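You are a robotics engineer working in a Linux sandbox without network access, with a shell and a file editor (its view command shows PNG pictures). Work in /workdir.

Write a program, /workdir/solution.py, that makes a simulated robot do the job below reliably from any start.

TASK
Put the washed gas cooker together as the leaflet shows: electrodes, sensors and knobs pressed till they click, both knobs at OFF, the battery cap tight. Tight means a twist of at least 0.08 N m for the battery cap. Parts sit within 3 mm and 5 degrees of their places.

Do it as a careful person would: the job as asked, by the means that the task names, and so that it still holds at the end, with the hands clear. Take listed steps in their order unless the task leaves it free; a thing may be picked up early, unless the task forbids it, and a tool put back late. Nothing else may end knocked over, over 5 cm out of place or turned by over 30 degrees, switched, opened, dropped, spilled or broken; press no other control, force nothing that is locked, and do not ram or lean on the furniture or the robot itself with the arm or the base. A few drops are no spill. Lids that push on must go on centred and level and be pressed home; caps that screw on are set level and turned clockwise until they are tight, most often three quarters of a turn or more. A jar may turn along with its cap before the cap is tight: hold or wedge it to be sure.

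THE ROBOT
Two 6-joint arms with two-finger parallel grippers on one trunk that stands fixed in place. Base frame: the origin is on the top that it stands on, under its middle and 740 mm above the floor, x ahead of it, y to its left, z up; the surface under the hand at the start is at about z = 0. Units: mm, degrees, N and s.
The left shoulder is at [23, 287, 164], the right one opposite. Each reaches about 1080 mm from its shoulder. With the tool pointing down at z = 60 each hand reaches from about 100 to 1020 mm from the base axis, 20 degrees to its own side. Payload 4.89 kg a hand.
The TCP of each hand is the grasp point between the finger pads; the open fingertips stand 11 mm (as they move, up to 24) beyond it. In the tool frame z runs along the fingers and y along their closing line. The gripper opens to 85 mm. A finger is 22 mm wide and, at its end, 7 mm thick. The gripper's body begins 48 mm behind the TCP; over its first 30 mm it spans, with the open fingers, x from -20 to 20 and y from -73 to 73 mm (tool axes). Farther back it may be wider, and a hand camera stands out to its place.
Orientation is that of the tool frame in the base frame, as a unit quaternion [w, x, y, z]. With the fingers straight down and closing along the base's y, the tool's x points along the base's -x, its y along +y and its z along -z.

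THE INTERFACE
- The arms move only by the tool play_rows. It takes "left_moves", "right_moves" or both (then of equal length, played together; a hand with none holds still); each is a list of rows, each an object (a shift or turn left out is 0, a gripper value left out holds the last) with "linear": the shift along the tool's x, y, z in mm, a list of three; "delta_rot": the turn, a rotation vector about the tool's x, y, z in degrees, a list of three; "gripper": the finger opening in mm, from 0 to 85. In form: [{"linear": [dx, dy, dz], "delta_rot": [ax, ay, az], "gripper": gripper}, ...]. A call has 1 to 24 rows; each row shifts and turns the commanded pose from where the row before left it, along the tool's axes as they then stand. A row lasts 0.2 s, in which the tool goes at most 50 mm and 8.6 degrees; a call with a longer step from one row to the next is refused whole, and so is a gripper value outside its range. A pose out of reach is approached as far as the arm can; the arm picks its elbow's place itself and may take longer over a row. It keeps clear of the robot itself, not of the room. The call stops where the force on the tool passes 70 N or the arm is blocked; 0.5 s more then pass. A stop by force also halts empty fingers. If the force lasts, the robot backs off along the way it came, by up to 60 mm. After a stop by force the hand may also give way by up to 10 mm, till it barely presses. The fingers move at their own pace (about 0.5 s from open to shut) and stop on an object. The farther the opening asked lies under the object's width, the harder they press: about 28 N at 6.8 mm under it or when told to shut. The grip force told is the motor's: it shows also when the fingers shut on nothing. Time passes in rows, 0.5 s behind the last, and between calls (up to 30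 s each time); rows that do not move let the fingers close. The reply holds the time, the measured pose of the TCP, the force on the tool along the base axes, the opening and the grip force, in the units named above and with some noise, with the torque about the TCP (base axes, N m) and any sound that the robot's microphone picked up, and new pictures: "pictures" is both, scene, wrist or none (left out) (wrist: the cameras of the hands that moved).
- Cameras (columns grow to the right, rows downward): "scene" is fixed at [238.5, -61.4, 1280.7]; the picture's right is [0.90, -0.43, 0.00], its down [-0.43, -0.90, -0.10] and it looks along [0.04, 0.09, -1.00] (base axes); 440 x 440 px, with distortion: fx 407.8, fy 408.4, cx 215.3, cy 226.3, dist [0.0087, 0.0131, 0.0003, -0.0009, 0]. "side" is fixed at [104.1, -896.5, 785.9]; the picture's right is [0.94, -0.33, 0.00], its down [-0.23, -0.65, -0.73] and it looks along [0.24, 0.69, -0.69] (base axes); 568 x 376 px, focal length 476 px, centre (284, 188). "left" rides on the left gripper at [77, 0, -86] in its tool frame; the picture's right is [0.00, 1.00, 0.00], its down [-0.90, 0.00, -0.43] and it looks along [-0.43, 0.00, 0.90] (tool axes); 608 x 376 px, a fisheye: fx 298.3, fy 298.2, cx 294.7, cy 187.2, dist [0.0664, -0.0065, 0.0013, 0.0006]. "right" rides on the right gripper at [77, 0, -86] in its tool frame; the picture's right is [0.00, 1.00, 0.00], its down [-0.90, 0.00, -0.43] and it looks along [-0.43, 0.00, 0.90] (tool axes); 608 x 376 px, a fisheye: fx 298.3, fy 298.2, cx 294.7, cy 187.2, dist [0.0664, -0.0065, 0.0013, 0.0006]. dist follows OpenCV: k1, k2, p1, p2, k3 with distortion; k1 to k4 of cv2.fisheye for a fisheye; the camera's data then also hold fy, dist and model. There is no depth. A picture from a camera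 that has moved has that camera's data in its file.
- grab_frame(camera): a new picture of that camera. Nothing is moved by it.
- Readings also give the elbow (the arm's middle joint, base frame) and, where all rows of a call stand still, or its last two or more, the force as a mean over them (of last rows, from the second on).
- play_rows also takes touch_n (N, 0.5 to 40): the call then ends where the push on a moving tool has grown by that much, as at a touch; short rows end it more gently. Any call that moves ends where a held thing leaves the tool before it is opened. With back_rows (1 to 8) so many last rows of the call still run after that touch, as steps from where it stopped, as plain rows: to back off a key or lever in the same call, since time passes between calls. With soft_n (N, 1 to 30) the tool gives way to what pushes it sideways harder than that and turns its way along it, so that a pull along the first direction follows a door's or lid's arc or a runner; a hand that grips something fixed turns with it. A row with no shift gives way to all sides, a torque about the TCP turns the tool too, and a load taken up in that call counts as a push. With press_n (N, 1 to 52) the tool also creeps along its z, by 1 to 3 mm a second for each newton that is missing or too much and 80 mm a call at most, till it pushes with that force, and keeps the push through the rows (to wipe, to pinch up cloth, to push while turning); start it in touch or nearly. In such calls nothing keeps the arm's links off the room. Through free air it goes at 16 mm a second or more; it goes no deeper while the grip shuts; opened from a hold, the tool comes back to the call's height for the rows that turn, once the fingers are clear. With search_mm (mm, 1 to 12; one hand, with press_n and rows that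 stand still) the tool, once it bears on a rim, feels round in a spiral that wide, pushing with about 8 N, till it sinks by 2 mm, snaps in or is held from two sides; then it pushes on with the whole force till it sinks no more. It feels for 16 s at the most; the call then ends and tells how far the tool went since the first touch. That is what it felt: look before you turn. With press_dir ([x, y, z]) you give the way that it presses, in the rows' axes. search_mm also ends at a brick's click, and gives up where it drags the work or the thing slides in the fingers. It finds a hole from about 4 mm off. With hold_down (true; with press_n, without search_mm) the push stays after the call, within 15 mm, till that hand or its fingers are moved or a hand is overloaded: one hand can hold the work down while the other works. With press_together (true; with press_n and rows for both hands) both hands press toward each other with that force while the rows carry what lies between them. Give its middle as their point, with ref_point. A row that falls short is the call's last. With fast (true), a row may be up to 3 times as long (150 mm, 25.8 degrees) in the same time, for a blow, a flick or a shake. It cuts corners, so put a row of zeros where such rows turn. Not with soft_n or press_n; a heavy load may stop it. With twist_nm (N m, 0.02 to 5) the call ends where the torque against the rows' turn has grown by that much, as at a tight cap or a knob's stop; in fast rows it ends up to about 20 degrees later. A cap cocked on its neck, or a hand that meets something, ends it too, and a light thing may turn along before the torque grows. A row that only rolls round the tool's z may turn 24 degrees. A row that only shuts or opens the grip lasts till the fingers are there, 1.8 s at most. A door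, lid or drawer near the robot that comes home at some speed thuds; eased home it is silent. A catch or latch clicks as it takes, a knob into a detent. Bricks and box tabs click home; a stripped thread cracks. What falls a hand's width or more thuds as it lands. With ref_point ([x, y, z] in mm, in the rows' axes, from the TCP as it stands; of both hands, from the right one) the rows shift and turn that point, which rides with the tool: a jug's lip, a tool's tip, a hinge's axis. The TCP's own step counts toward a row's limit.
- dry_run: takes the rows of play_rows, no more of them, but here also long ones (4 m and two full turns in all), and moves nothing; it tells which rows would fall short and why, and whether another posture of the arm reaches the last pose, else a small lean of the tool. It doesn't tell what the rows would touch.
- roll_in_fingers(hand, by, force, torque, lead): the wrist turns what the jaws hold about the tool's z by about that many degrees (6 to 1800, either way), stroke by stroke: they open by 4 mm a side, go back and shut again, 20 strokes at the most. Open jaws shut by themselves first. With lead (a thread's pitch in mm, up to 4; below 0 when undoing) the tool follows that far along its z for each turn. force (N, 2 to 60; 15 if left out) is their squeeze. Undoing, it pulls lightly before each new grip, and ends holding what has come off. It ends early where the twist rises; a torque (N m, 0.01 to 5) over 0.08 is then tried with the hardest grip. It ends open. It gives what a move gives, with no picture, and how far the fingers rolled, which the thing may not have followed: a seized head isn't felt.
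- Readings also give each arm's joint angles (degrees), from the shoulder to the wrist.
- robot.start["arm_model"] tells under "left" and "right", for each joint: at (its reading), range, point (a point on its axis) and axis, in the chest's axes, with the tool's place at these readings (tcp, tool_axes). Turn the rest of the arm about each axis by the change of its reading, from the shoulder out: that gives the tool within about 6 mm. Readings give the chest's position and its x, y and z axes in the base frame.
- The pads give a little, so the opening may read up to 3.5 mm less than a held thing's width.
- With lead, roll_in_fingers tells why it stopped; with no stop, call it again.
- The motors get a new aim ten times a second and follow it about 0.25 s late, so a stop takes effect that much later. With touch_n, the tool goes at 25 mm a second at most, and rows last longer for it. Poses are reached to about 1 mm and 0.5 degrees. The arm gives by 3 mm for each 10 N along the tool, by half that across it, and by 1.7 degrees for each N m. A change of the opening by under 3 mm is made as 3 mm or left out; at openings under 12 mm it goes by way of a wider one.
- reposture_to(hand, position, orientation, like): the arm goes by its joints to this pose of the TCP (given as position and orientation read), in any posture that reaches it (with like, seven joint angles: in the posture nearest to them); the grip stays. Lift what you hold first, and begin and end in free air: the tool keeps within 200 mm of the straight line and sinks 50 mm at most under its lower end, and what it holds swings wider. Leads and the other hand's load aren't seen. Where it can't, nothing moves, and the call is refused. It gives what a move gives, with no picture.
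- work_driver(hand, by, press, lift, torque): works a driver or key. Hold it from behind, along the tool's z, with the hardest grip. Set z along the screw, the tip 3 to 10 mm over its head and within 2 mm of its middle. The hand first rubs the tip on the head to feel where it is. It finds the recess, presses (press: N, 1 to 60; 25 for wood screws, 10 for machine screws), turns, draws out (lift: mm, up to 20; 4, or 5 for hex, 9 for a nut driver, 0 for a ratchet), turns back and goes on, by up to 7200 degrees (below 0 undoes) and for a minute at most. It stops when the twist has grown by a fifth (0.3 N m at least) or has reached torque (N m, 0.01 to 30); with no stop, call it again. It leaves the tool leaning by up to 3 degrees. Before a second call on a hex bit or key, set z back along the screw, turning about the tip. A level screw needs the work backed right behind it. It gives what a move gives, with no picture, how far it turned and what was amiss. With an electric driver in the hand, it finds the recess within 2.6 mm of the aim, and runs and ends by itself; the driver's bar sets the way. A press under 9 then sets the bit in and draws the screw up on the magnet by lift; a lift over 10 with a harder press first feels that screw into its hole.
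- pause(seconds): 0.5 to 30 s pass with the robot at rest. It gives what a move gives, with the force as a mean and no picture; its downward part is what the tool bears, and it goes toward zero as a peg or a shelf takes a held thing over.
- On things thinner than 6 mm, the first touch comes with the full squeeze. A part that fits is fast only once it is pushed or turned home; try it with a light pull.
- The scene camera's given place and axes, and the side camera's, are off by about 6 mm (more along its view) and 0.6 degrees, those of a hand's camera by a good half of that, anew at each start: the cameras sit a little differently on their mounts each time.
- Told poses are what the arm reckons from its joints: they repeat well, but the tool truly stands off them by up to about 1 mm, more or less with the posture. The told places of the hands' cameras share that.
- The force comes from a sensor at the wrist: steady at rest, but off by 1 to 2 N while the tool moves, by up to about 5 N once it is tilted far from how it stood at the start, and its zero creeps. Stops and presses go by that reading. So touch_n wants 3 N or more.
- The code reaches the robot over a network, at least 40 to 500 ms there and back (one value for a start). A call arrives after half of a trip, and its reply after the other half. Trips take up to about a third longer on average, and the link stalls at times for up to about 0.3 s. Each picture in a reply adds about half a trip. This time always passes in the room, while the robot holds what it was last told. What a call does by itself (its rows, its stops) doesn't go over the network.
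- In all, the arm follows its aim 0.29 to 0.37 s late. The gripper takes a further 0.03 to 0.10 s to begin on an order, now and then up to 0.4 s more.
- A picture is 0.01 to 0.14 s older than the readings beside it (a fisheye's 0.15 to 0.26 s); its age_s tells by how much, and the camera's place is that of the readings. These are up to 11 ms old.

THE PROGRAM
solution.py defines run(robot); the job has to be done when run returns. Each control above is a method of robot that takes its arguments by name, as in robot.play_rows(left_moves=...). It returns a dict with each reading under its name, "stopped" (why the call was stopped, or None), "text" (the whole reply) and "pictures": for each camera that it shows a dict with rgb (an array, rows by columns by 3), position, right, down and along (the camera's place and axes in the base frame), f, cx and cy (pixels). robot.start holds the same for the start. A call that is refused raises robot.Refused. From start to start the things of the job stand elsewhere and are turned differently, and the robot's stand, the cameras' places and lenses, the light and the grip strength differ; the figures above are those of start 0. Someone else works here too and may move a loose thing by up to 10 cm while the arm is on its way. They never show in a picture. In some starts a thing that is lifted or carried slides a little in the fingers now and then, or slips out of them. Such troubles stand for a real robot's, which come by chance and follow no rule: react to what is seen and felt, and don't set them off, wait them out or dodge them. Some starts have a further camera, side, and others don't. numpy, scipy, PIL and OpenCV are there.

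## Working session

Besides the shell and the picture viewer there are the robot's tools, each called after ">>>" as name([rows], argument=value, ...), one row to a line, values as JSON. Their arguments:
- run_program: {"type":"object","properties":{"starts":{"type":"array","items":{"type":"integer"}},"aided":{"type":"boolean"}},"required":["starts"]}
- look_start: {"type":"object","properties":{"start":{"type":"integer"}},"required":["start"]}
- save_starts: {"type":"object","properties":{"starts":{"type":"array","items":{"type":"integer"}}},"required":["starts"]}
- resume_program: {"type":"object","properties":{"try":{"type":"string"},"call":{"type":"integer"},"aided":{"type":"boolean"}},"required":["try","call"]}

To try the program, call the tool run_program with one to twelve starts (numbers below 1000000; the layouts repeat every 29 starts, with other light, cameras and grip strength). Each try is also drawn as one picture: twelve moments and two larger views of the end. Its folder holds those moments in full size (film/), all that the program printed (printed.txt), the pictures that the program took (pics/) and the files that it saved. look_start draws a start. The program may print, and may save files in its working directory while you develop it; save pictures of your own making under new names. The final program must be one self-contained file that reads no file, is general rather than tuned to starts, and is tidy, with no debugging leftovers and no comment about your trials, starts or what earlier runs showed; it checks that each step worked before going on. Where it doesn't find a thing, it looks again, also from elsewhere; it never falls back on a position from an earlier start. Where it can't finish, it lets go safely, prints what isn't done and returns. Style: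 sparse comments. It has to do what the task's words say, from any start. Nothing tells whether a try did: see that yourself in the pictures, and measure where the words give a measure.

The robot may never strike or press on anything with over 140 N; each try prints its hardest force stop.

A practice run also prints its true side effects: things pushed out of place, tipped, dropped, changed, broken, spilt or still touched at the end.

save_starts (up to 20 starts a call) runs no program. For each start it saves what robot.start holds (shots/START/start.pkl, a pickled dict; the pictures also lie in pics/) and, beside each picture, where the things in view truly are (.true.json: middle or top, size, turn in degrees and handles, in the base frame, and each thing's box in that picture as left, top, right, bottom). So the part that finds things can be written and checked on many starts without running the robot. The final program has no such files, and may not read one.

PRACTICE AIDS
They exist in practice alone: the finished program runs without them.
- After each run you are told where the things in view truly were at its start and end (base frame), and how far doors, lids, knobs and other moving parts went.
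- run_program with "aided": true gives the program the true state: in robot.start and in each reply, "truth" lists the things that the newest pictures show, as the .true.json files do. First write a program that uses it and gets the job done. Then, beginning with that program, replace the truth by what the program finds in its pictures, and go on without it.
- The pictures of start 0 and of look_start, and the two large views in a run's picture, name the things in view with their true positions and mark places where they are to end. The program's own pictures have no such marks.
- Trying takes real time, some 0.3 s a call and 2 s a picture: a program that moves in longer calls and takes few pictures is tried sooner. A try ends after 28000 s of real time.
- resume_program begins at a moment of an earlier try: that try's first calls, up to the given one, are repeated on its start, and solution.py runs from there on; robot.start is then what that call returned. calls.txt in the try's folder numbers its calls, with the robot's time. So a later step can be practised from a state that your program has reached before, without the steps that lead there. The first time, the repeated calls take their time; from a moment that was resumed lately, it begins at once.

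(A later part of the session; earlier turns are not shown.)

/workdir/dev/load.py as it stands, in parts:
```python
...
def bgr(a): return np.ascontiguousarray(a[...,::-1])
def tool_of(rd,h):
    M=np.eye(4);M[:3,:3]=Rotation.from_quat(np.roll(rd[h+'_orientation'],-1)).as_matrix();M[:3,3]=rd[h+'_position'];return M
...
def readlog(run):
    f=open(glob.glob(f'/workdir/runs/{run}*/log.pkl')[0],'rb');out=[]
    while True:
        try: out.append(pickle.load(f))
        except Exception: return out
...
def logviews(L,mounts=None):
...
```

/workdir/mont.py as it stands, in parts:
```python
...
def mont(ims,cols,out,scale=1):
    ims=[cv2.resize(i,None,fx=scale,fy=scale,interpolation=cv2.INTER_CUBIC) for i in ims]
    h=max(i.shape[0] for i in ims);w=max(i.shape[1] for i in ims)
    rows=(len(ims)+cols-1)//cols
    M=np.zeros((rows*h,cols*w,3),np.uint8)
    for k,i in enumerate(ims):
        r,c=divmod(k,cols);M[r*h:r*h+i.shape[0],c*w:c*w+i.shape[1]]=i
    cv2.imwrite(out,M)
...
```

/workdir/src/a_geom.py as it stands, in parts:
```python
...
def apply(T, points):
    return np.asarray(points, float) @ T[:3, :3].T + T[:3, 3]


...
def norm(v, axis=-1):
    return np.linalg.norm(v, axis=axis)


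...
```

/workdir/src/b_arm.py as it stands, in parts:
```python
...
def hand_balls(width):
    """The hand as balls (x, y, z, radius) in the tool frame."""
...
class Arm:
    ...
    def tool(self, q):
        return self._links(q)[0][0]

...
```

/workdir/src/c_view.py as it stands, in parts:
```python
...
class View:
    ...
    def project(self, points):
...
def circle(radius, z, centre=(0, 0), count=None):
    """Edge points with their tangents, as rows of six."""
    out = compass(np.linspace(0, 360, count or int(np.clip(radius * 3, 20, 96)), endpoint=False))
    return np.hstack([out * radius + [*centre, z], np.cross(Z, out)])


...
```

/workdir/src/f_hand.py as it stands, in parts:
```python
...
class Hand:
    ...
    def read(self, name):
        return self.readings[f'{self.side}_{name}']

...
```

```bash
cd /workdir && cat src/c_view.py src/f_hand.py
```

```text
# ---------------------------------------------------------------- pictures

def sample(image, uv):
    flat = np.asarray(uv, np.float32).reshape(-1, 1, 2) if np.ndim(uv) != 3 else uv.astype(np.float32)
    return cv2.remap(image, flat, None, cv2.INTER_LINEAR).reshape(np.shape(uv)[:-1] + image.shape[2:])


def hue_of(rgb):
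    """Redness and yellowness as log ratios: shadows hardly change them."""
    logs = np.log(rgb + 10)
    return logs[..., :2] - logs[..., 1:]


class View:
    """A picture with its camera. The mount is a small correction of the camera's told pose."""

    def __init__(self, picture, mount=np.zeros(6), tool=None):
        self.rgb = picture['rgb'].astype(np.float32)
        self.told = np.eye(4)
        self.told[:3] = np.column_stack([picture[k] for k in ('right', 'down', 'along', 'position')])
        self.focal = np.array([picture['f'], picture.get('fy', picture['f'])])
        self.centre = np.array([picture['cx'], picture['cy']])
        self.fisheye = picture.get('model') == 'fisheye'
        self.dist = np.array(picture.get('dist', np.zeros(5)), float)
        self.tool = tool
        self.free = np.zeros(self.rgb.shape[:2], np.uint8)
        self.free[4:-4, 4:-4] = 1
        self.remount(mount)

    def remount(self, mount):
        self.pose = self.told @ frame(mount[:3], mount[3:])
        self.eye = self.pose[:3, 3]

    def project(self, points):
        x, y, z = np.moveaxis((points - self.eye) @ self.pose[:3, :3], -1, 0)
        k, r = self.dist, np.hypot(x, y) + 1e-9
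        angle = np.minimum(np.arctan2(r, z), 1.4 if self.fisheye else 1.1)
        if self.fisheye:
            s = angle * np.polyval([*k[::-1], 1], angle ** 2) / r
            a, b = x * s, y * s
        else:
            a, b, r2 = x * np.tan(angle) / r, y * np.tan(angle) / r, np.tan(angle) ** 2
            s = np.polyval([k[4], k[1], k[0], 1], r2)
            a, b = (a * s + 2 * k[2] * a * b + k[3] * (r2 + 2 * a * a),
                    b * s + 2 * k[3] * a * b + k[2] * (r2 + 2 * b * b))
        return np.stack([a, b], -1) * self.focal + self.centre

    def shows(self, points):
        return sample(self.free * np.float32(1), self.project(points)) > 0.99

    def hide_balls(self, balls):
        for ball, uv in zip(balls, self.project(balls[:, :3])):
            v = ball[:3] - self.eye
            if v @ self.pose[:3, 2] > 0 and norm(v) > 1.3 * ball[3]:
                a = np.cross(v, self.pose[:3, 1] + 1e-3)
                rim = compass(np.arange(0, 360, 30))[:, :2] @ [a / norm(a), np.cross(v, a) / norm(v) / norm(a)]
                self.hide(ball[:3] + rim * ball[3] * 1.08)

    def hide(self, points):
        cv2.fillConvexPoly(self.free, cv2.convexHull(self.project(points).round().astype(np.int32)), 0)

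    def hide_fingers(self, width):
        tip, half = fingertip(width), width / 2
        for s in (-1, 1):
            pad = [(x, y, z) for x in (-12, 12) for y in (half - 1, half + 8.5) for z in (tip + 1, tip - 38)]
            back = [(x, y, z) for x in (-8, 8) for y in (half + 6, half + 16) for z in (tip - 5, tip - 38)]
            links = [(x, y, z) for x in (-21, 21) for y, z in (
                (half - 1, tip - 37), (half + 36, tip - 37), (78, -62), (60, -90), (2, -90), (2, -55))]
            for corners in (pad, back, links):
                self.hide(apply(self.tool, np.array(corners) * [1, s, 1]))


# ---------------------------------------------------------------- fitting shapes to the edges in pictures

def circle(radius, z, centre=(0, 0), count=None):
    """Edge points with their tangents, as rows of six."""
    out = compass(np.linspace(0, 360, count or int(np.clip(radius * 3, 20, 96)), endpoint=False))
    return np.hstack([out * radius + [*centre, z], np.cross(Z, out)])


def segment(a, b, pitch=3.0):
    a, b = np.array(a, float), np.array(b, float)
    n = int(max(2, norm(b - a) / pitch))
    return np.hstack([a + np.outer((np.arange(n) + 0.5) / n, b - a), np.tile((b - a) / norm(b - a), (n, 1))])


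def contour(rims, eye, centre=(0, 0), hole=False):
    """The outline that a stack of circles (radius, z), or a hole through them, shows to an eye above."""
    count = int(np.clip(rims[0][0] * 3, 20, 96))
    circles = np.array([circle(r, z, centre, count) for r, z in rims])
    sight = circles[..., :3] - eye
    reach = (sight / -sight[..., 2:] * np.cross(circles[..., 3:], Z)).sum(-1)
    return circles[np.argmin(reach, 0) if hole else np.argmax(reach, 0), np.arange(count)]


def seek_edges(view, points, tangents, span):
    """Looks across each expected edge; gives pixel, normal, offset of the edge found, and a weight."""
    uv = view.project(points)
    along = view.project(points + 0.5 * tangents) - uv
    along /= norm(along)[:, None] + 1e-9
    normal = along[:, ::-1] * [1, -1]
    steps = np.arange(-span - 1.5, span + 1.6, 0.5)
    lines = uv[:, None] + steps[:, None] * normal[:, None]
    profile = sum(sample(view.rgb, lines + t * along[:, None]) for t in (-1, 0, 1)) / 3
    change = profile[:, 4:] - profile[:, :-4]
    level = profile.mean((1, 2))[:, None] + 40
    slope = np.sqrt((change ** 2).mean(-1) + 3 * change.var(-1)) / level
    steps = steps[2:-2]
    peak = (slope[:, 1:-1] >= slope[:, 2:]) & (slope[:, 1:-1] >= slope[:, :-2])
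    merit = peak * slope[:, 1:-1] ** 0.7 * np.exp(-0.8 * (steps[1:-1] / span) ** 2)
    i, rows = merit.argmax(1) + 1, np.arange(len(uv))
    a, b, c = slope[rows, i - 1], slope[rows, i], slope[rows, i + 1]
    offset = steps[i] + 0.25 * np.clip((c - a) / (2 * b - a - c + 1e-6), -1, 1)
    seen = sample(view.free * np.float32(1), uv) > 0.99
    seen &= sample(view.free * np.float32(1), uv + offset[:, None] * normal) > 0.99
    return uv, normal, offset, seen * (merit.max(1) > 0) * b ** 2 / (b ** 2 + 0.06 ** 2), seen


def fit(views, edges, pose_of, start, loose, spans=(5, 3, 2, 1.5, 1.5), prepare=None):
    """Fits parameters so that edges(eye), placed at pose_of(x), meet the edges in the pictures.

    Gives the parameters, the share of the visible edges that were met, and the share that was visible."""
    start, loose = np.array(start, float), np.array(loose, float)
    x = start.copy()

    def pixels(x, shapes):
        if prepare:
            prepare(x)
        return np.vstack([v.project(apply(pose_of(x), s[:, :3])) for v, s in zip(views, shapes)])

    for span in spans:
        T = pose_of(x)
        shapes = [edges(apply(inverse(T), v.eye)) for v in views]
        found = [seek_edges(v, apply(T, s[:, :3]), s[:, 3:] @ T[:3, :3].T, span) for v, s in zip(views, shapes)]
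        uv, normal, offset, weight, seen = (np.concatenate(f) for f in zip(*found))
        J = np.stack([((pixels(x + d, shapes) - uv) * normal).sum(1) / 0.05 for d in np.eye(len(x)) * 0.05], 1)
        step, prior = np.zeros(len(x)), (0.7 / loose) ** 2
        for scale in (1, 0.5, 0.3, 0.3):
            w = weight / (1 + ((offset - J @ step) / (scale * span)) ** 2) ** 2
            step = np.linalg.solve(J.T * w @ J + np.diag(prior), J.T * w @ offset + prior * (start - x))
        x = x + step
        pixels(x, shapes)
    met = weight * (np.abs(offset - J @ step) < 1)
    return x, met.sum() / max(seen.sum(), 1), seen.mean()


# ---------------------------------------------------------------- driving a hand

class Hand:
    """One arm with its gripper and camera. It keeps track of the commanded pose, as rows are relative to it."""

    def __init__(self, robot, side, readings):
        self.robot, self.side, self.readings = robot, side, readings
        self.arm = Arm(robot.start['arm_model'][side], np.array(robot.start['chest position']))
        self.aim = self.pose
        self.mount = np.zeros(6)
        self.load = np.zeros((0, 4))
        self.other = None

    def read(self, name):
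        return self.readings[f'{self.side}_{name}']

    @property
    def pose(self):
        T = frame(self.read('position'))
        T[:3, :3] = Rotation.from_quat(np.roll(self.read('orientation'), -1)).as_matrix()
        return T

    @property
    def joints(self):
        return np.delete(self.read('joint angles'), 2)

    @property
    def width(self):
        return self.read('width')

    @property
    def force(self):
        return np.array(self.read('contact_force'))

    def balls(self, q=None):
        groups = self.arm.balls(self.joints if q is None else q, hand_balls(self.width))
        balls = np.vstack([g[0] for g in groups] + [self.arm.column])
        return balls[balls[:, 3] > 8]

    def note(self, reply):
        self.readings.update({k: v for k, v in reply.items() if k.startswith(('left_', 'right_'))})
        return reply

    def play(self, poses=(), rest=0, grip=None, **options):
        """Plays rows through the poses, then rests for some rows. It ends early at a stop."""
        poses = list(poses)
        poses += [poses[-1] if poses else self.aim] * rest
        for i in range(0, len(poses), 24):
            stations = [self.aim] + poses[i:i + 24]
            steps = [inverse(A) @ B for A, B in zip(stations, stations[1:])]
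            rows = [{'linear': D[:3, 3].round(4).tolist(), 'delta_rot': rotvec_of(D).round(4).tolist()} for D in steps]
            if grip is not None:
                rows[0]['gripper'] = float(np.clip(grip, 0, 85))
            given = {k: v for k, v in options.items() if k != 'pictures' or i + 24 >= len(poses)}
            reply = self.note(self.robot.play_rows(**{f'{self.side}_moves': rows}, **given))
            far, turned = gap(stations[-1], self.pose)
            if reply['stopped'] or far > 6 or turned > 4:
                self.aim = self.pose
                break
            self.aim = stations[-1]
        return reply

    def settle(self):
        """In free air the commanded pose is where the hand is, but for a little scatter."""
        far, turned = gap(self.aim, self.pose)
        self.aim = between(self.aim, self.pose, 0.3 if far < 1.3 else 0.9, 0.2 if turned < 0.8 else 0.9)

    def grip(self, width):
        return self.play(rest=1, grip=width)

    def straight(self, goal, step=20, **options):
        reply = self.play(line(self.aim, goal, step), **options)
        if not reply['stopped'] and gap(goal, self.pose)[0] < 6:
            self.settle()
        return reply

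    def exactly(self, goal, within=0.6, step=20):
        """Goes straight to a pose in free air, and once more if the hand came to rest beside it."""
        self.straight(goal, step, rest=1)
        for _ in range(3):
            far, turned = norm((self.pose - goal)[:2, 3]), gap(goal, self.pose)[1]
            if far < within and turned < 0.8:
                break
            self.play([shift(z=2.5) @ goal, goal], rest=1)
            self.settle()

    def follow(self, stations, goal, **options):
        """Goes along a joint-space path that ends at the pose goal, easing in and out."""
        dense = [self.arm.tool(q) for q in joint_path(stations, 0.4)[1:-1]] + [goal]
        gaps = np.array([gap(A, B) for A, B in zip([self.aim] + dense, dense)])
        used = np.cumsum(np.max(gaps / [44, 7.6], 1))
        marks = np.r_[0.4, np.linspace(1.1, used[-1] - 1.1, int(max(used[-1] - 2.2, 0) + 2)), used[-1] - 0.4]
        marks = np.sort(marks[(marks > 0) & (marks < used[-1])])
        poses = [self.aim]
        for T in [dense[i] for i in np.searchsorted(used, marks)] + [goal]:
            poses += line(poses[-1], T, 49, 8.4)
        reply = self.play(poses[1:], **options)
        far, turned = gap(goal, self.pose)
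        if far < 6 and turned < 4:
            self.settle()
        return reply

    def view(self, reply=None):
        if not reply or self.side not in reply['pictures']:
            reply = self.play(rest=2, pictures='wrist')
        view = View(reply['pictures'][self.side], self.mount, self.pose)
        view.hide_fingers(self.width)
        near, far, _ = self.arm.balls(self.joints, hand_balls(self.width))
        view.hide_balls(np.vstack([near[0], far[0, :6], self.arm.column, self.other.balls(), MAST]))
        return view
```

```bash
cd /workdir && cat dev/load.py dev/spy.py dev/exp_common.py dev/e1.py mont.py
```

```text
import glob,pickle,json,sys,os,cv2,numpy as np
sys.path.insert(0,'/workdir')
from mont import mont
for _f in sorted(glob.glob('/workdir/src/*.py')): exec(compile(open(_f).read(),_f,'exec'))
def pk(f): return pickle.load(open(f,'rb'))
def bgr(a): return np.ascontiguousarray(a[...,::-1])
def tool_of(rd,h):
    M=np.eye(4);M[:3,:3]=Rotation.from_quat(np.roll(rd[h+'_orientation'],-1)).as_matrix();M[:3,3]=rd[h+'_position'];return M
def oldview(l,mount=np.zeros(6)):
    v=View(l[2],mount,tool_of(l[3],l[1]));v.hide_fingers(l[3][l[1]+'_width']);return v
def overlay(v,T,E,scale=3,half=None,centre=None,g=0.8,mask=False):
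    uv=v.project(apply(T,E[:,:3]))
    im=v.rgb.copy()
    if mask: im[v.free==0]=im[v.free==0]*.6+[0,0,90]
    c=np.round(uv.mean(0) if centre is None else v.project(np.array(centre,float))).astype(int)
    if half:
        hx,hy=half if isinstance(half,tuple) else (half,half)
        im=cv2.copyMakeBorder(im,400,400,400,400,0);c=np.clip(c,0,[607,375]);im=im[c[1]+400-hy:c[1]+400+hy,c[0]+400-hx:c[0]+400+hx];uv=uv-c+[hx,hy]
    im=(255*(im/max(1,im.max()))**g).astype(np.uint8)
    im=cv2.resize(bgr(im),None,fx=scale,fy=scale,interpolation=cv2.INTER_CUBIC)
    for p in uv: cv2.circle(im,tuple(np.round(((p+.5)*scale-.5)*8).astype(int).clip(-30000,30000)),8,(0,255,0),-1,cv2.LINE_AA,3)
    return cv2.rotate(im,cv2.ROTATE_180)
def freefit(views,model,P,names,spans=(5,3,2,1.5,1.5,1.5),mount=None):
    # model(P,eye_world)->world edges ; fit the named dims
    x=np.array([P[n] for n in names],float)
    def px(x):
        Q=dict(P);Q.update(zip(names,x));out=[]
        for v in views:
            if mount: v.remount(np.array([Q[mount+str(i)] for i in range(6)]))
            out.append(model(Q,v.eye))
        return out
    for span in spans:
        sh=px(x);f=[seek_edges(v,s[:,:3],s[:,3:],span) for v,s in zip(views,sh)]
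        uv,n,off,w0,seen=(np.concatenate(a) for a in zip(*f))
        J=[]
        for d in np.eye(len(x))*.02:
            s2=px(x+d);J.append(((np.vstack([v.project(s[:,:3]) for v,s in zip(views,s2)])-uv)*n).sum(1)/.02)
        J=np.clip(np.array(J).T,-30,30);st=np.zeros(len(x))
        for sc in (1,.5,.3,.3):
            w=w0/(1+((off-J@st)/(sc*span))**2)**2
            st=np.linalg.solve(J.T*w@J+np.eye(len(x))*.3,J.T*w@off)
        x=x+st
    px(x);P.update(zip(names,x));r=off-J@st
    print('met',round((w0*(abs(r)<1)).sum()/seen.sum(),2),'rms',round(np.sqrt((w*r*r).sum()/w.sum()),2),' '.join(f'{n}={P[n]:.2f}' for n in names))
def place(T,E): return np.hstack([apply(T,E[:,:3]),E[:,3:]@T[:3,:3].T])
def circ(r,z,c=(0,0),n=40): return circle(r,z,c,n)
def cont(rims,eye,c=(0,0),n=40,hole=False):
    circles=np.array([circle(r,z,c,n) for r,z in rims]);sight=circles[...,:3]-eye
    reach=(sight/-sight[...,2:]*np.cross(circles[...,3:],Z)).sum(-1)
    return circles[np.argmin(reach,0) if hole else np.argmax(reach,0),np.arange(n)]
def seg(a,b,n): 
    a,b=np.array(a,float),np.array(b,float);return np.hstack([a+np.outer((np.arange(n)+.5)/n,b-a),np.tile((b-a)/norm(b-a),(n,1))])
def readlog(run):
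    f=open(glob.glob(f'/workdir/runs/{run}*/log.pkl')[0],'rb');out=[]
    while True:
        try: out.append(pickle.load(f))
        except Exception: return out
class FakeRobot:
    def __init__(s,start): s.start=start
def logviews(L,mounts=None):
    rdg=dict(L[0][2]);fr=FakeRobot(L[0][2]);H={s:Hand(fr,s,rdg) for s in('left','right')};H['left'].other,H['right'].other=H['right'],H['left']
    out=[]
    for n,(name,kw,r,tag) in enumerate(L):
        H['left'].note(r)
        for c in r.get('pictures',{}):
            if c in H:
                if mounts: H[c].mount=mounts[c]
                v=H[c].view(r);v.side=c;v.n=n;v.tag=tag;v.width=H[c].width;out.append(v)
    return out


import pickle as _pk, time as _time
class Spy:
    def __init__(s,robot):
        s._r=robot;s.start=robot.start;s.Refused=robot.Refused;s.n=0;s.f=open('log.pkl','wb');s.t=0
        _pk.dump(('start',{},robot.start,''),s.f);s.tag=''
    def __getattr__(s,name):
        def call(**kw):
            s.n+=1
            r=getattr(s._r,name)(**kw)
            _pk.dump((name,kw,r,s.tag),s.f);s.f.flush();s.t=r.get('time_s',s.t);s.last=r
            extra={k:v for k,v in r.items() if not k.startswith(('left_','right_','chest','text','pictures','time','stopped','truth','every row')) and 'joints allow' not in k}
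            if r['stopped'] or extra: print('   #%d'%s.n,name,{k:v for k,v in kw.items() if 'moves' not in k},str(r['stopped'])[:110],extra or '')
            return r
        return call
def rd(h,tag=''):
    print('#%d'%h.robot.n,tag,h.side,np.round(h.pose[:3,3],1),'aim-',np.round((h.aim-h.pose)[:3,3],1),'F',h.force,'M',h.read('moment'),'w',h.width,h.read('grasp_force'))
C0=upright(447.4,11.05,61.5,-0.97)
def setup(robot):
    robot=Spy(robot);rdg=dict(robot.start)
    L,R=Hand(robot,'left',rdg),Hand(robot,'right',rdg);L.other,R.other=R,L
    return robot,L,R
POSTS=np.array([[190,294,64,15],[272,-484,30,21],[40,190,30,12],[525,-531,30,15],[500,354,77,60],[140,-5,26,9],[362,-334,56,15],[307,471,22,21],[193,-415,22,12],[450,529,23,15],[580,-330,77,60],[242,-214,26,9],[244,0,7,54],[190,160,20,25],[110,-60,15,24]],float)
def room(h):
    blocks=[box(C0,(-130,-210,0),(130,210,24)),block(C0,((-.75,0,.66),(165,0,-61)),(Y,(0,230,0)),(-Y,(0,-230,0)),(Z,(0,0,240))),block(C0,(-X,(390,0,0))),block(C0,(-Y,(0,600,0))),box(C0,(-260,-2000,0),(400,-610,90))]
    return Room(POSTS,blocks,np.vstack([h.other.balls(),MAST]))
def travel(h,T,**kw):
    q=h.arm.joints(T)
    if q is None: print('no ik',T[:3,3]);return
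    rm=room(h);tb=hand_balls(h.width)
    cl=lambda Q:arm_clearance(h.arm,Q,tb,rm)
    c=cl(q)[0]
    if c<0: print('blocked',T[:3,3],c);return
    st=plan_path(h.arm,h.joints,q,cl,np.random.default_rng(0))
    if st is None: print('no path');return
    r=h.follow(st,T,**kw)
    if gap(T,h.pose)[0]>2: print('short',gap(T,h.pose),c)
    return r
def tool(p,yaw,lean=0): return upright(*p,yaw)@turn(Y,lean)@DOWN
def lookat(h,t,dist,az,el,tag=''):
    T=tool((0,0,0),az,el-64.54);d=apply(upright(0,0,0,az)@turn(Y,el),X)
    T[:3,3]=np.array(t)-d*dist-T[:3,:3]@CAMERA_IN_HAND
    h.robot.tag=tag
    return travel(h,T,rest=2,pictures='wrist')
def run(robot):
    robot,L,R=setup(robot)
    travel(L,tool((420,330,300),-40))
    for yaw in (0,90,-90,-150):
        robot.tag='cal';travel(R,tool((450,-40,230),yaw),rest=2,pictures='wrist')
    for w,yaw in ((15,90),(60,90),(15,0)):
        R.grip(w);travel(R,tool((400,-150,260),yaw))
        robot.tag='hand';travel(L,tool((400,130,330),-90,-55),rest=2,pictures='wrist')
    R.grip(85);travel(L,tool((420,330,300),-40))
    for tag,t,vs in [('lbh',(272,-484,10),[(150,170,45),(160,-90,64.5),(170,170,25),(170,150,25)]),('sfr',(193,-415,6),[(160,160,35),(180,-170,30),(190,150,50)]),('knob',(165,-250,12),[(170,150,40)]),('ps',(580,-330,30),[(220,0,64.5),(220,-60,30),(220,30,22)]),('ssr',(362,-334,8),[(190,0,80),(220,130,15),(170,0,64.5)]),('lbc',(525,-531,8),[(170,0,64.5),(170,20,22)])]:
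        for v in vs: lookat(R,t,*v,tag)
    travel(R,tool((450,-500,300),0))
    for tag,t,vs in [('lfr',(40,190,6),[(160,-150,64.5),(170,-170,30),(190,-130,50),(170,160,30)]),('knob',(195,170,12),[(160,-90,64.5),(170,-150,30)]),('cap',(110,-55,10),[(160,-120,64.5),(170,-130,25)]),('pin',(257,154,4),[(145,-45,64.5),(150,-135,40),(150,0,40)]),('rack',(244,0,20),[(200,0,64.5),(200,-20,25),(200,-80,30)]),('kb',(140,-5,6),[(170,-131,40),(170,-41,40),(170,139,40)]),('lsr',(190,294,8),[(220,170,45),(240,-170,30)]),('sbh',(307,471,10),[(170,130,30),(170,160,45)])]:
        for v in vs: lookat(L,t,*v,tag)
    travel(L,tool((420,330,300),-40))
import sys,cv2,numpy as np
def mont(ims,cols,out,scale=1):
    ims=[cv2.resize(i,None,fx=scale,fy=scale,interpolation=cv2.INTER_CUBIC) for i in ims]
    h=max(i.shape[0] for i in ims);w=max(i.shape[1] for i in ims)
    rows=(len(ims)+cols-1)//cols
    M=np.zeros((rows*h,cols*w,3),np.uint8)
    for k,i in enumerate(ims):
        r,c=divmod(k,cols);M[r*h:r*h+i.shape[0],c*w:c*w+i.shape[1]]=i
    cv2.imwrite(out,M)
if __name__=='__main__':
    mont([cv2.imread(f) for f in sys.argv[4:]],int(sys.argv[2]),sys.argv[1],float(sys.argv[3]))
```

```bash
cd /workdir && cat runs/007_start0/printed.txt | head -60; cat > dev/t3.py <<'E'
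exec(open('/workdir/dev/load.py').read())
L=readlog('007');V=logviews(L)
for i,v in enumerate(V): print(i,v.n,v.tag,v.side,v.width,np.round(v.tool[:3,3]))
mont([bgr(v.rgb.astype(np.uint8))[::-1,::-1] for v in V[:7]],2,'v/a.png',1.3)
E
python3 dev/t3.py
```

```text
no ik [450. -40. 230.]
blocked [ 306.59113052 -503.97119852   64.54308678] -9.833051085377747
blocked [ 215.52095004 -428.00247657   87.63409955] -18.224125380682935
   #26 play_rows {'pictures': 'wrist'} None {'right hand out of reach, approached as far as the arm can': "row 1 (row 1: the arm would meet the robot's body; short by 39.0 mm and 0.0 degrees)"}
short (np.float64(129.0002696884086), np.float64(0.20949204332866003)) 20.154614902268165
blocked [ 528.8731341  -531.           75.49327543] -7.985292598029332
blocked [ 484.83544942 -545.61870088   60.37791383] -31.64533709012062
blocked [ 32.91743201 185.91087747  64.46742259] -78.59877031694805
   #36 play_rows {'pictures': 'wrist'} None {'left hand out of reach, approached as far as the arm can': "row 19 (row 19: the arm would meet the robot's body; short by 19.0 mm and 5.0 degrees)"}
short (np.float64(25.988254351179332), np.float64(7.163246671224511)) 13.196381319932996
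no ik [ 56.71566166 209.92094984  87.63409955]
blocked [225.34263841 187.51833046  69.81674315] -1.8106769396917173
blocked [105.91087747 -62.08256799  68.46742259] -12.270144394948701
blocked [267.34915228 143.65084772  48.92864333] -7.745177280305313
blocked [263.46558243 160.46558243  54.16667703] -15.904744471622394
blocked [180.91690206  22.96036993  87.22163464] -6.875128010539584
blocked [121.53632957  11.05022383  69.02242923] -10.30972004754802
no ik [243.4101429  284.58235076 108.27017958]
no ik [284.20517254 310.61091364 100.81674315]
0 0  right 85.2 [ 570. -296.  332.]
1 0  left 85.2 [542. 147. 343.]
2 2 cal right 85.2 [450. -40. 230.]
3 3 cal right 85.2 [451. -40. 230.]
4 5 cal right 85.2 [451. -40. 230.]
5 9 hand left 85.2 [400. 130. 330.]
6 12 hand left 85.2 [400. 130. 330.]
7 15 hand left 85.2 [400. 130. 330.]
8 19 lbh right 84.8 [ 277. -485.   61.]
9 20 lbh right 84.8 [ 272. -492.   68.]
10 21 lbh right 84.8 [ 311. -491.   64.]
11 22 sfr right 84.8 [ 213. -422.   61.]
12 23 sfr right 84.8 [ 236. -407.   69.]
13 26 knob right 84.8 [ 192. -263.  204.]
14 27 ps right 84.8 [ 562. -329.  143.]
15 28 ps right 84.8 [ 541. -262.  112.]
16 29 ps right 84.8 [ 503. -374.  102.]
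17 30 ssr right 84.8 [ 380. -334.   92.]
18 32 ssr right 84.8 [ 424. -408.   68.]
19 34 ssr right 84.8 [ 366. -334.   76.]
20 36 lfr left 85.2 [ 99. 195.  73.]
21 37 lfr left 85.2 [ 72. 178.  64.]
22 38 knob left 85.2 [195. 162.  71.]
23 39 cap left 85.2 [136. -25.  65.]
24 40 pin left 85.2 [248. 154.  55.]
25 41 rack left 85.2 [234.  -0. 115.]
26 42 rack left 85.2 [233.  60.  93.]
27 43 kb left 85.2 [156.  13.  69.]
28 44 kb left 85.2 [159. -22.  69.]
29 47 sbh left 85.2 [330. 444.  68.]
30 48 sbh left 85.2 [326. 464.  75.]
```

View /workdir/v/a.png

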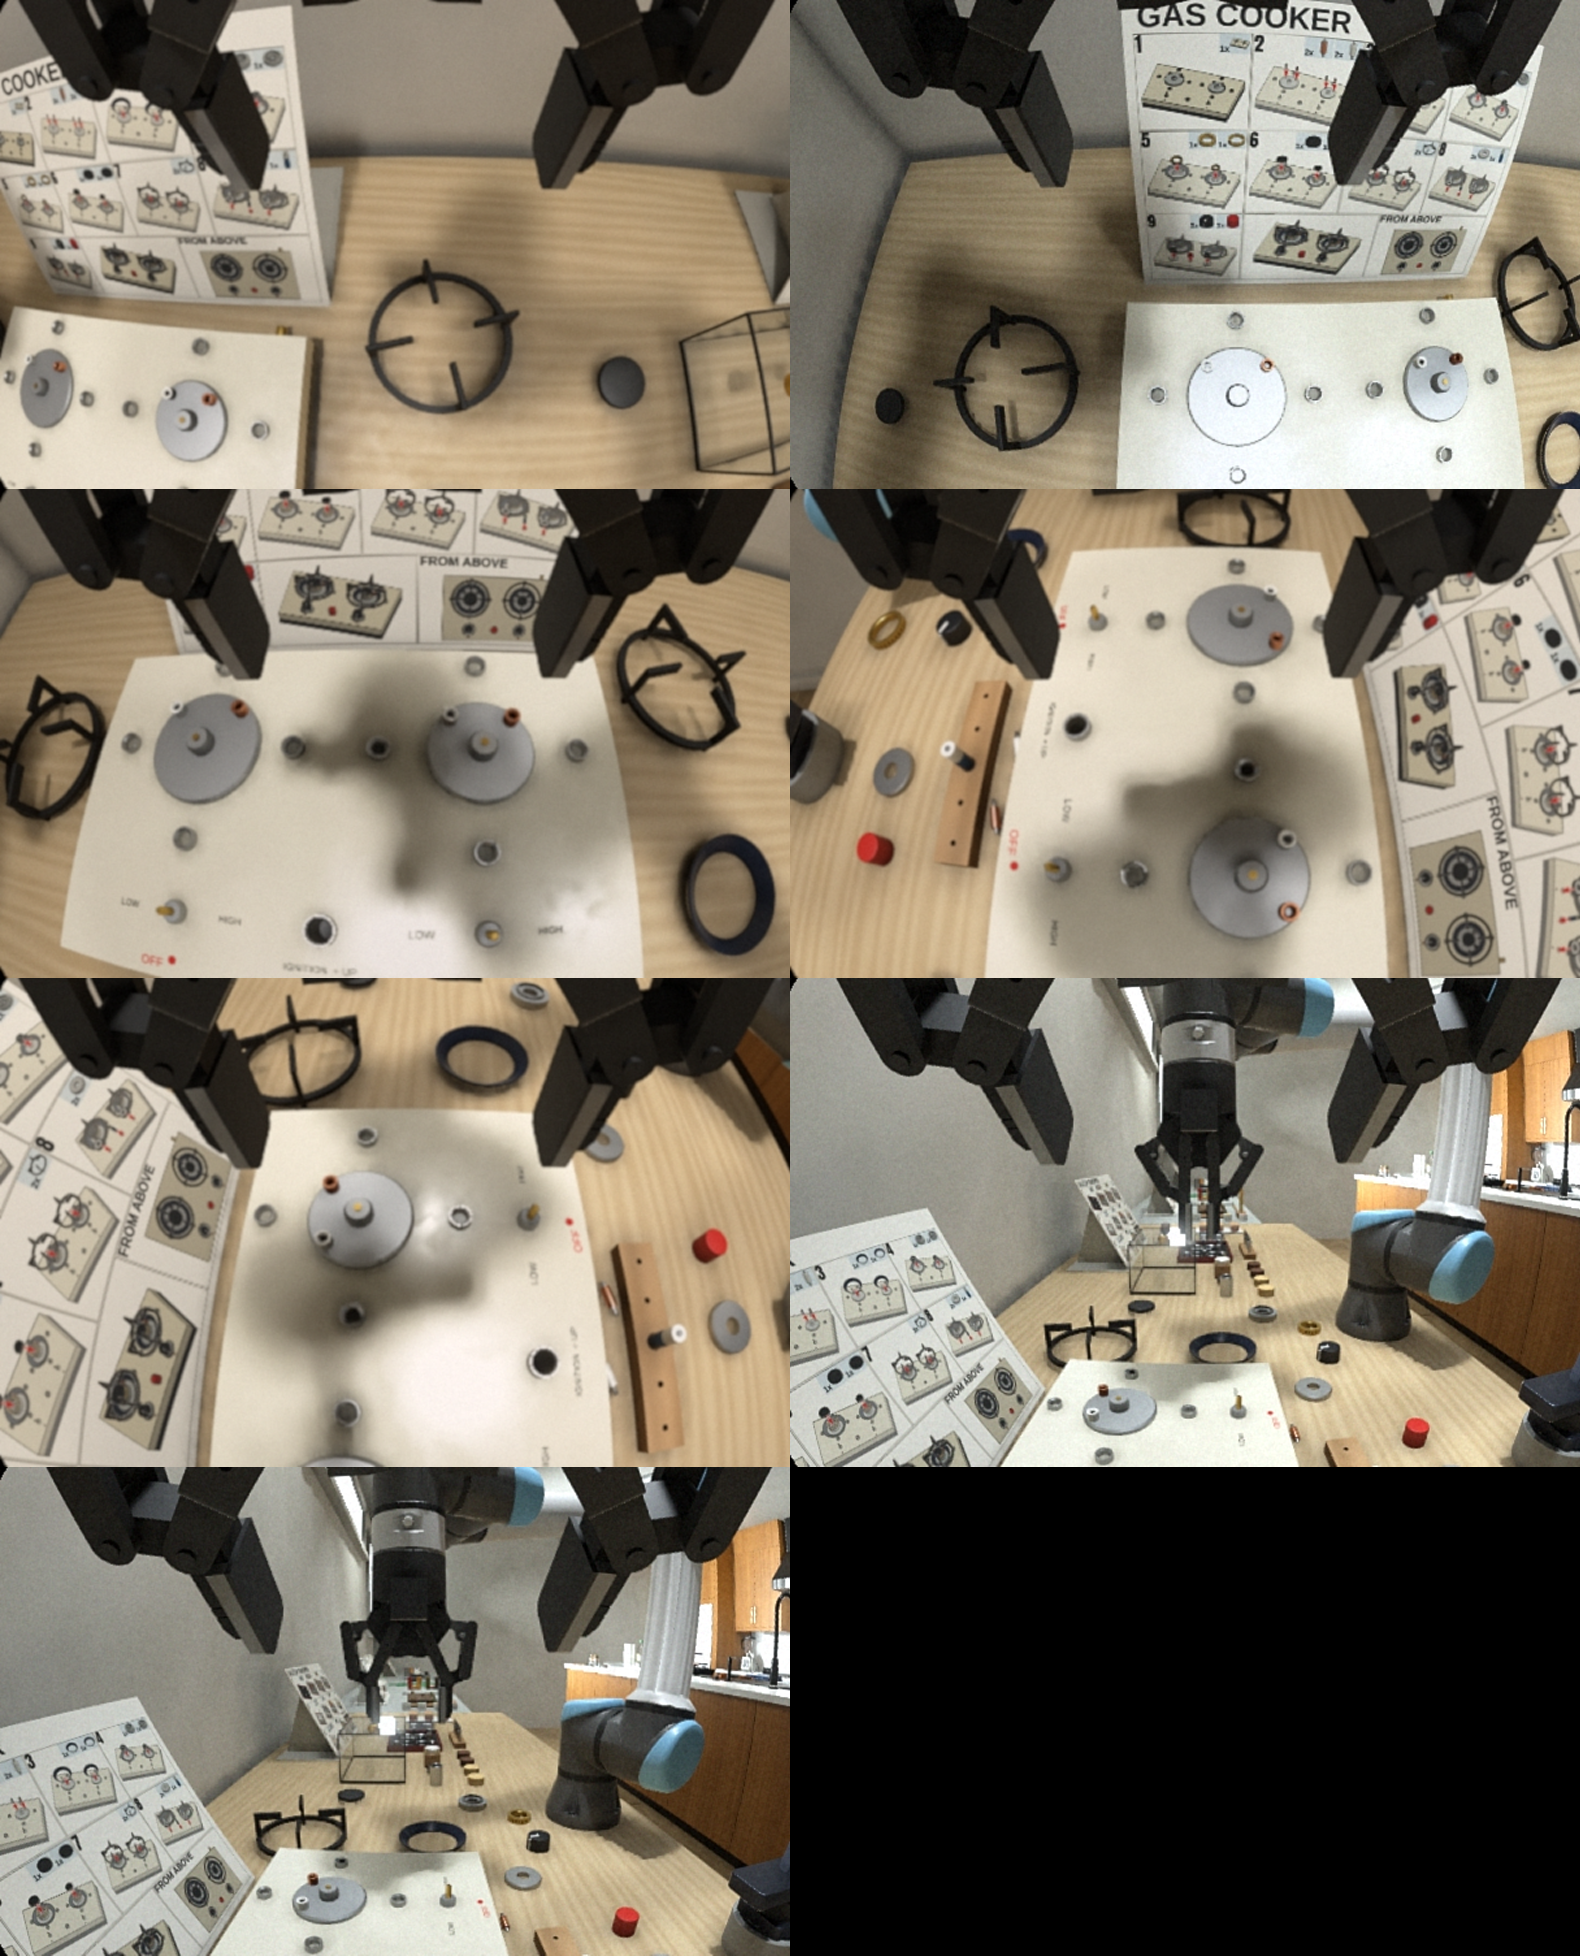

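```bash
cd /workdir && cat > dev/t3.py <<'E'
exec(open('/workdir/dev/load.py').read())
L=readlog('007');ML=np.array([1.46,0.74,-0.10,-0.30,0.10,0.31])
V=logviews(L,{'left':ML,'right':np.zeros(6)})
ims=[]
for v in V[5:8]:
    r=L[v.n][2];T=tool_of(r,'right');w=r['right_width'];print(w)
    B=hand_balls(w);P=apply(T,B[:,:3]);S=5
    c=np.round(v.project(apply(T,[0,0,-70]))).astype(int)
    im=cv2.copyMakeBorder(v.rgb,200,200,200,200,0)[c[1]+200-100:c[1]+200+110,c[0]+200-70:c[0]+200+70]
    im=cv2.resize(bgr((255*(im/255)**.5).astype(np.uint8)),None,fx=S,fy=S,interpolation=cv2.INTER_CUBIC)
    for p,b in zip(P,B):
        uv=(v.project(p)-c+[70,100]+.5)*S
        cv2.circle(im,tuple(uv.astype(int)),max(1,int(b[3]*298/norm(p-v.eye)*S)),(0,255,0),1)
    ims.append(im[::-1,::-1])
mont(ims,3,'v/a.png')
mont([bgr((255*(v.rgb/255)**.8).astype(np.uint8))[::-1,::-1] for v in V[8:20]],3,'v/b.png',1.1)
mont([bgr((255*(v.rgb/255)**.8).astype(np.uint8))[::-1,::-1] for v in V[20:]],3,'v/c.png',1.1)
E
python3 dev/t3.py
```

```text
14.8
60.4
15.6
```

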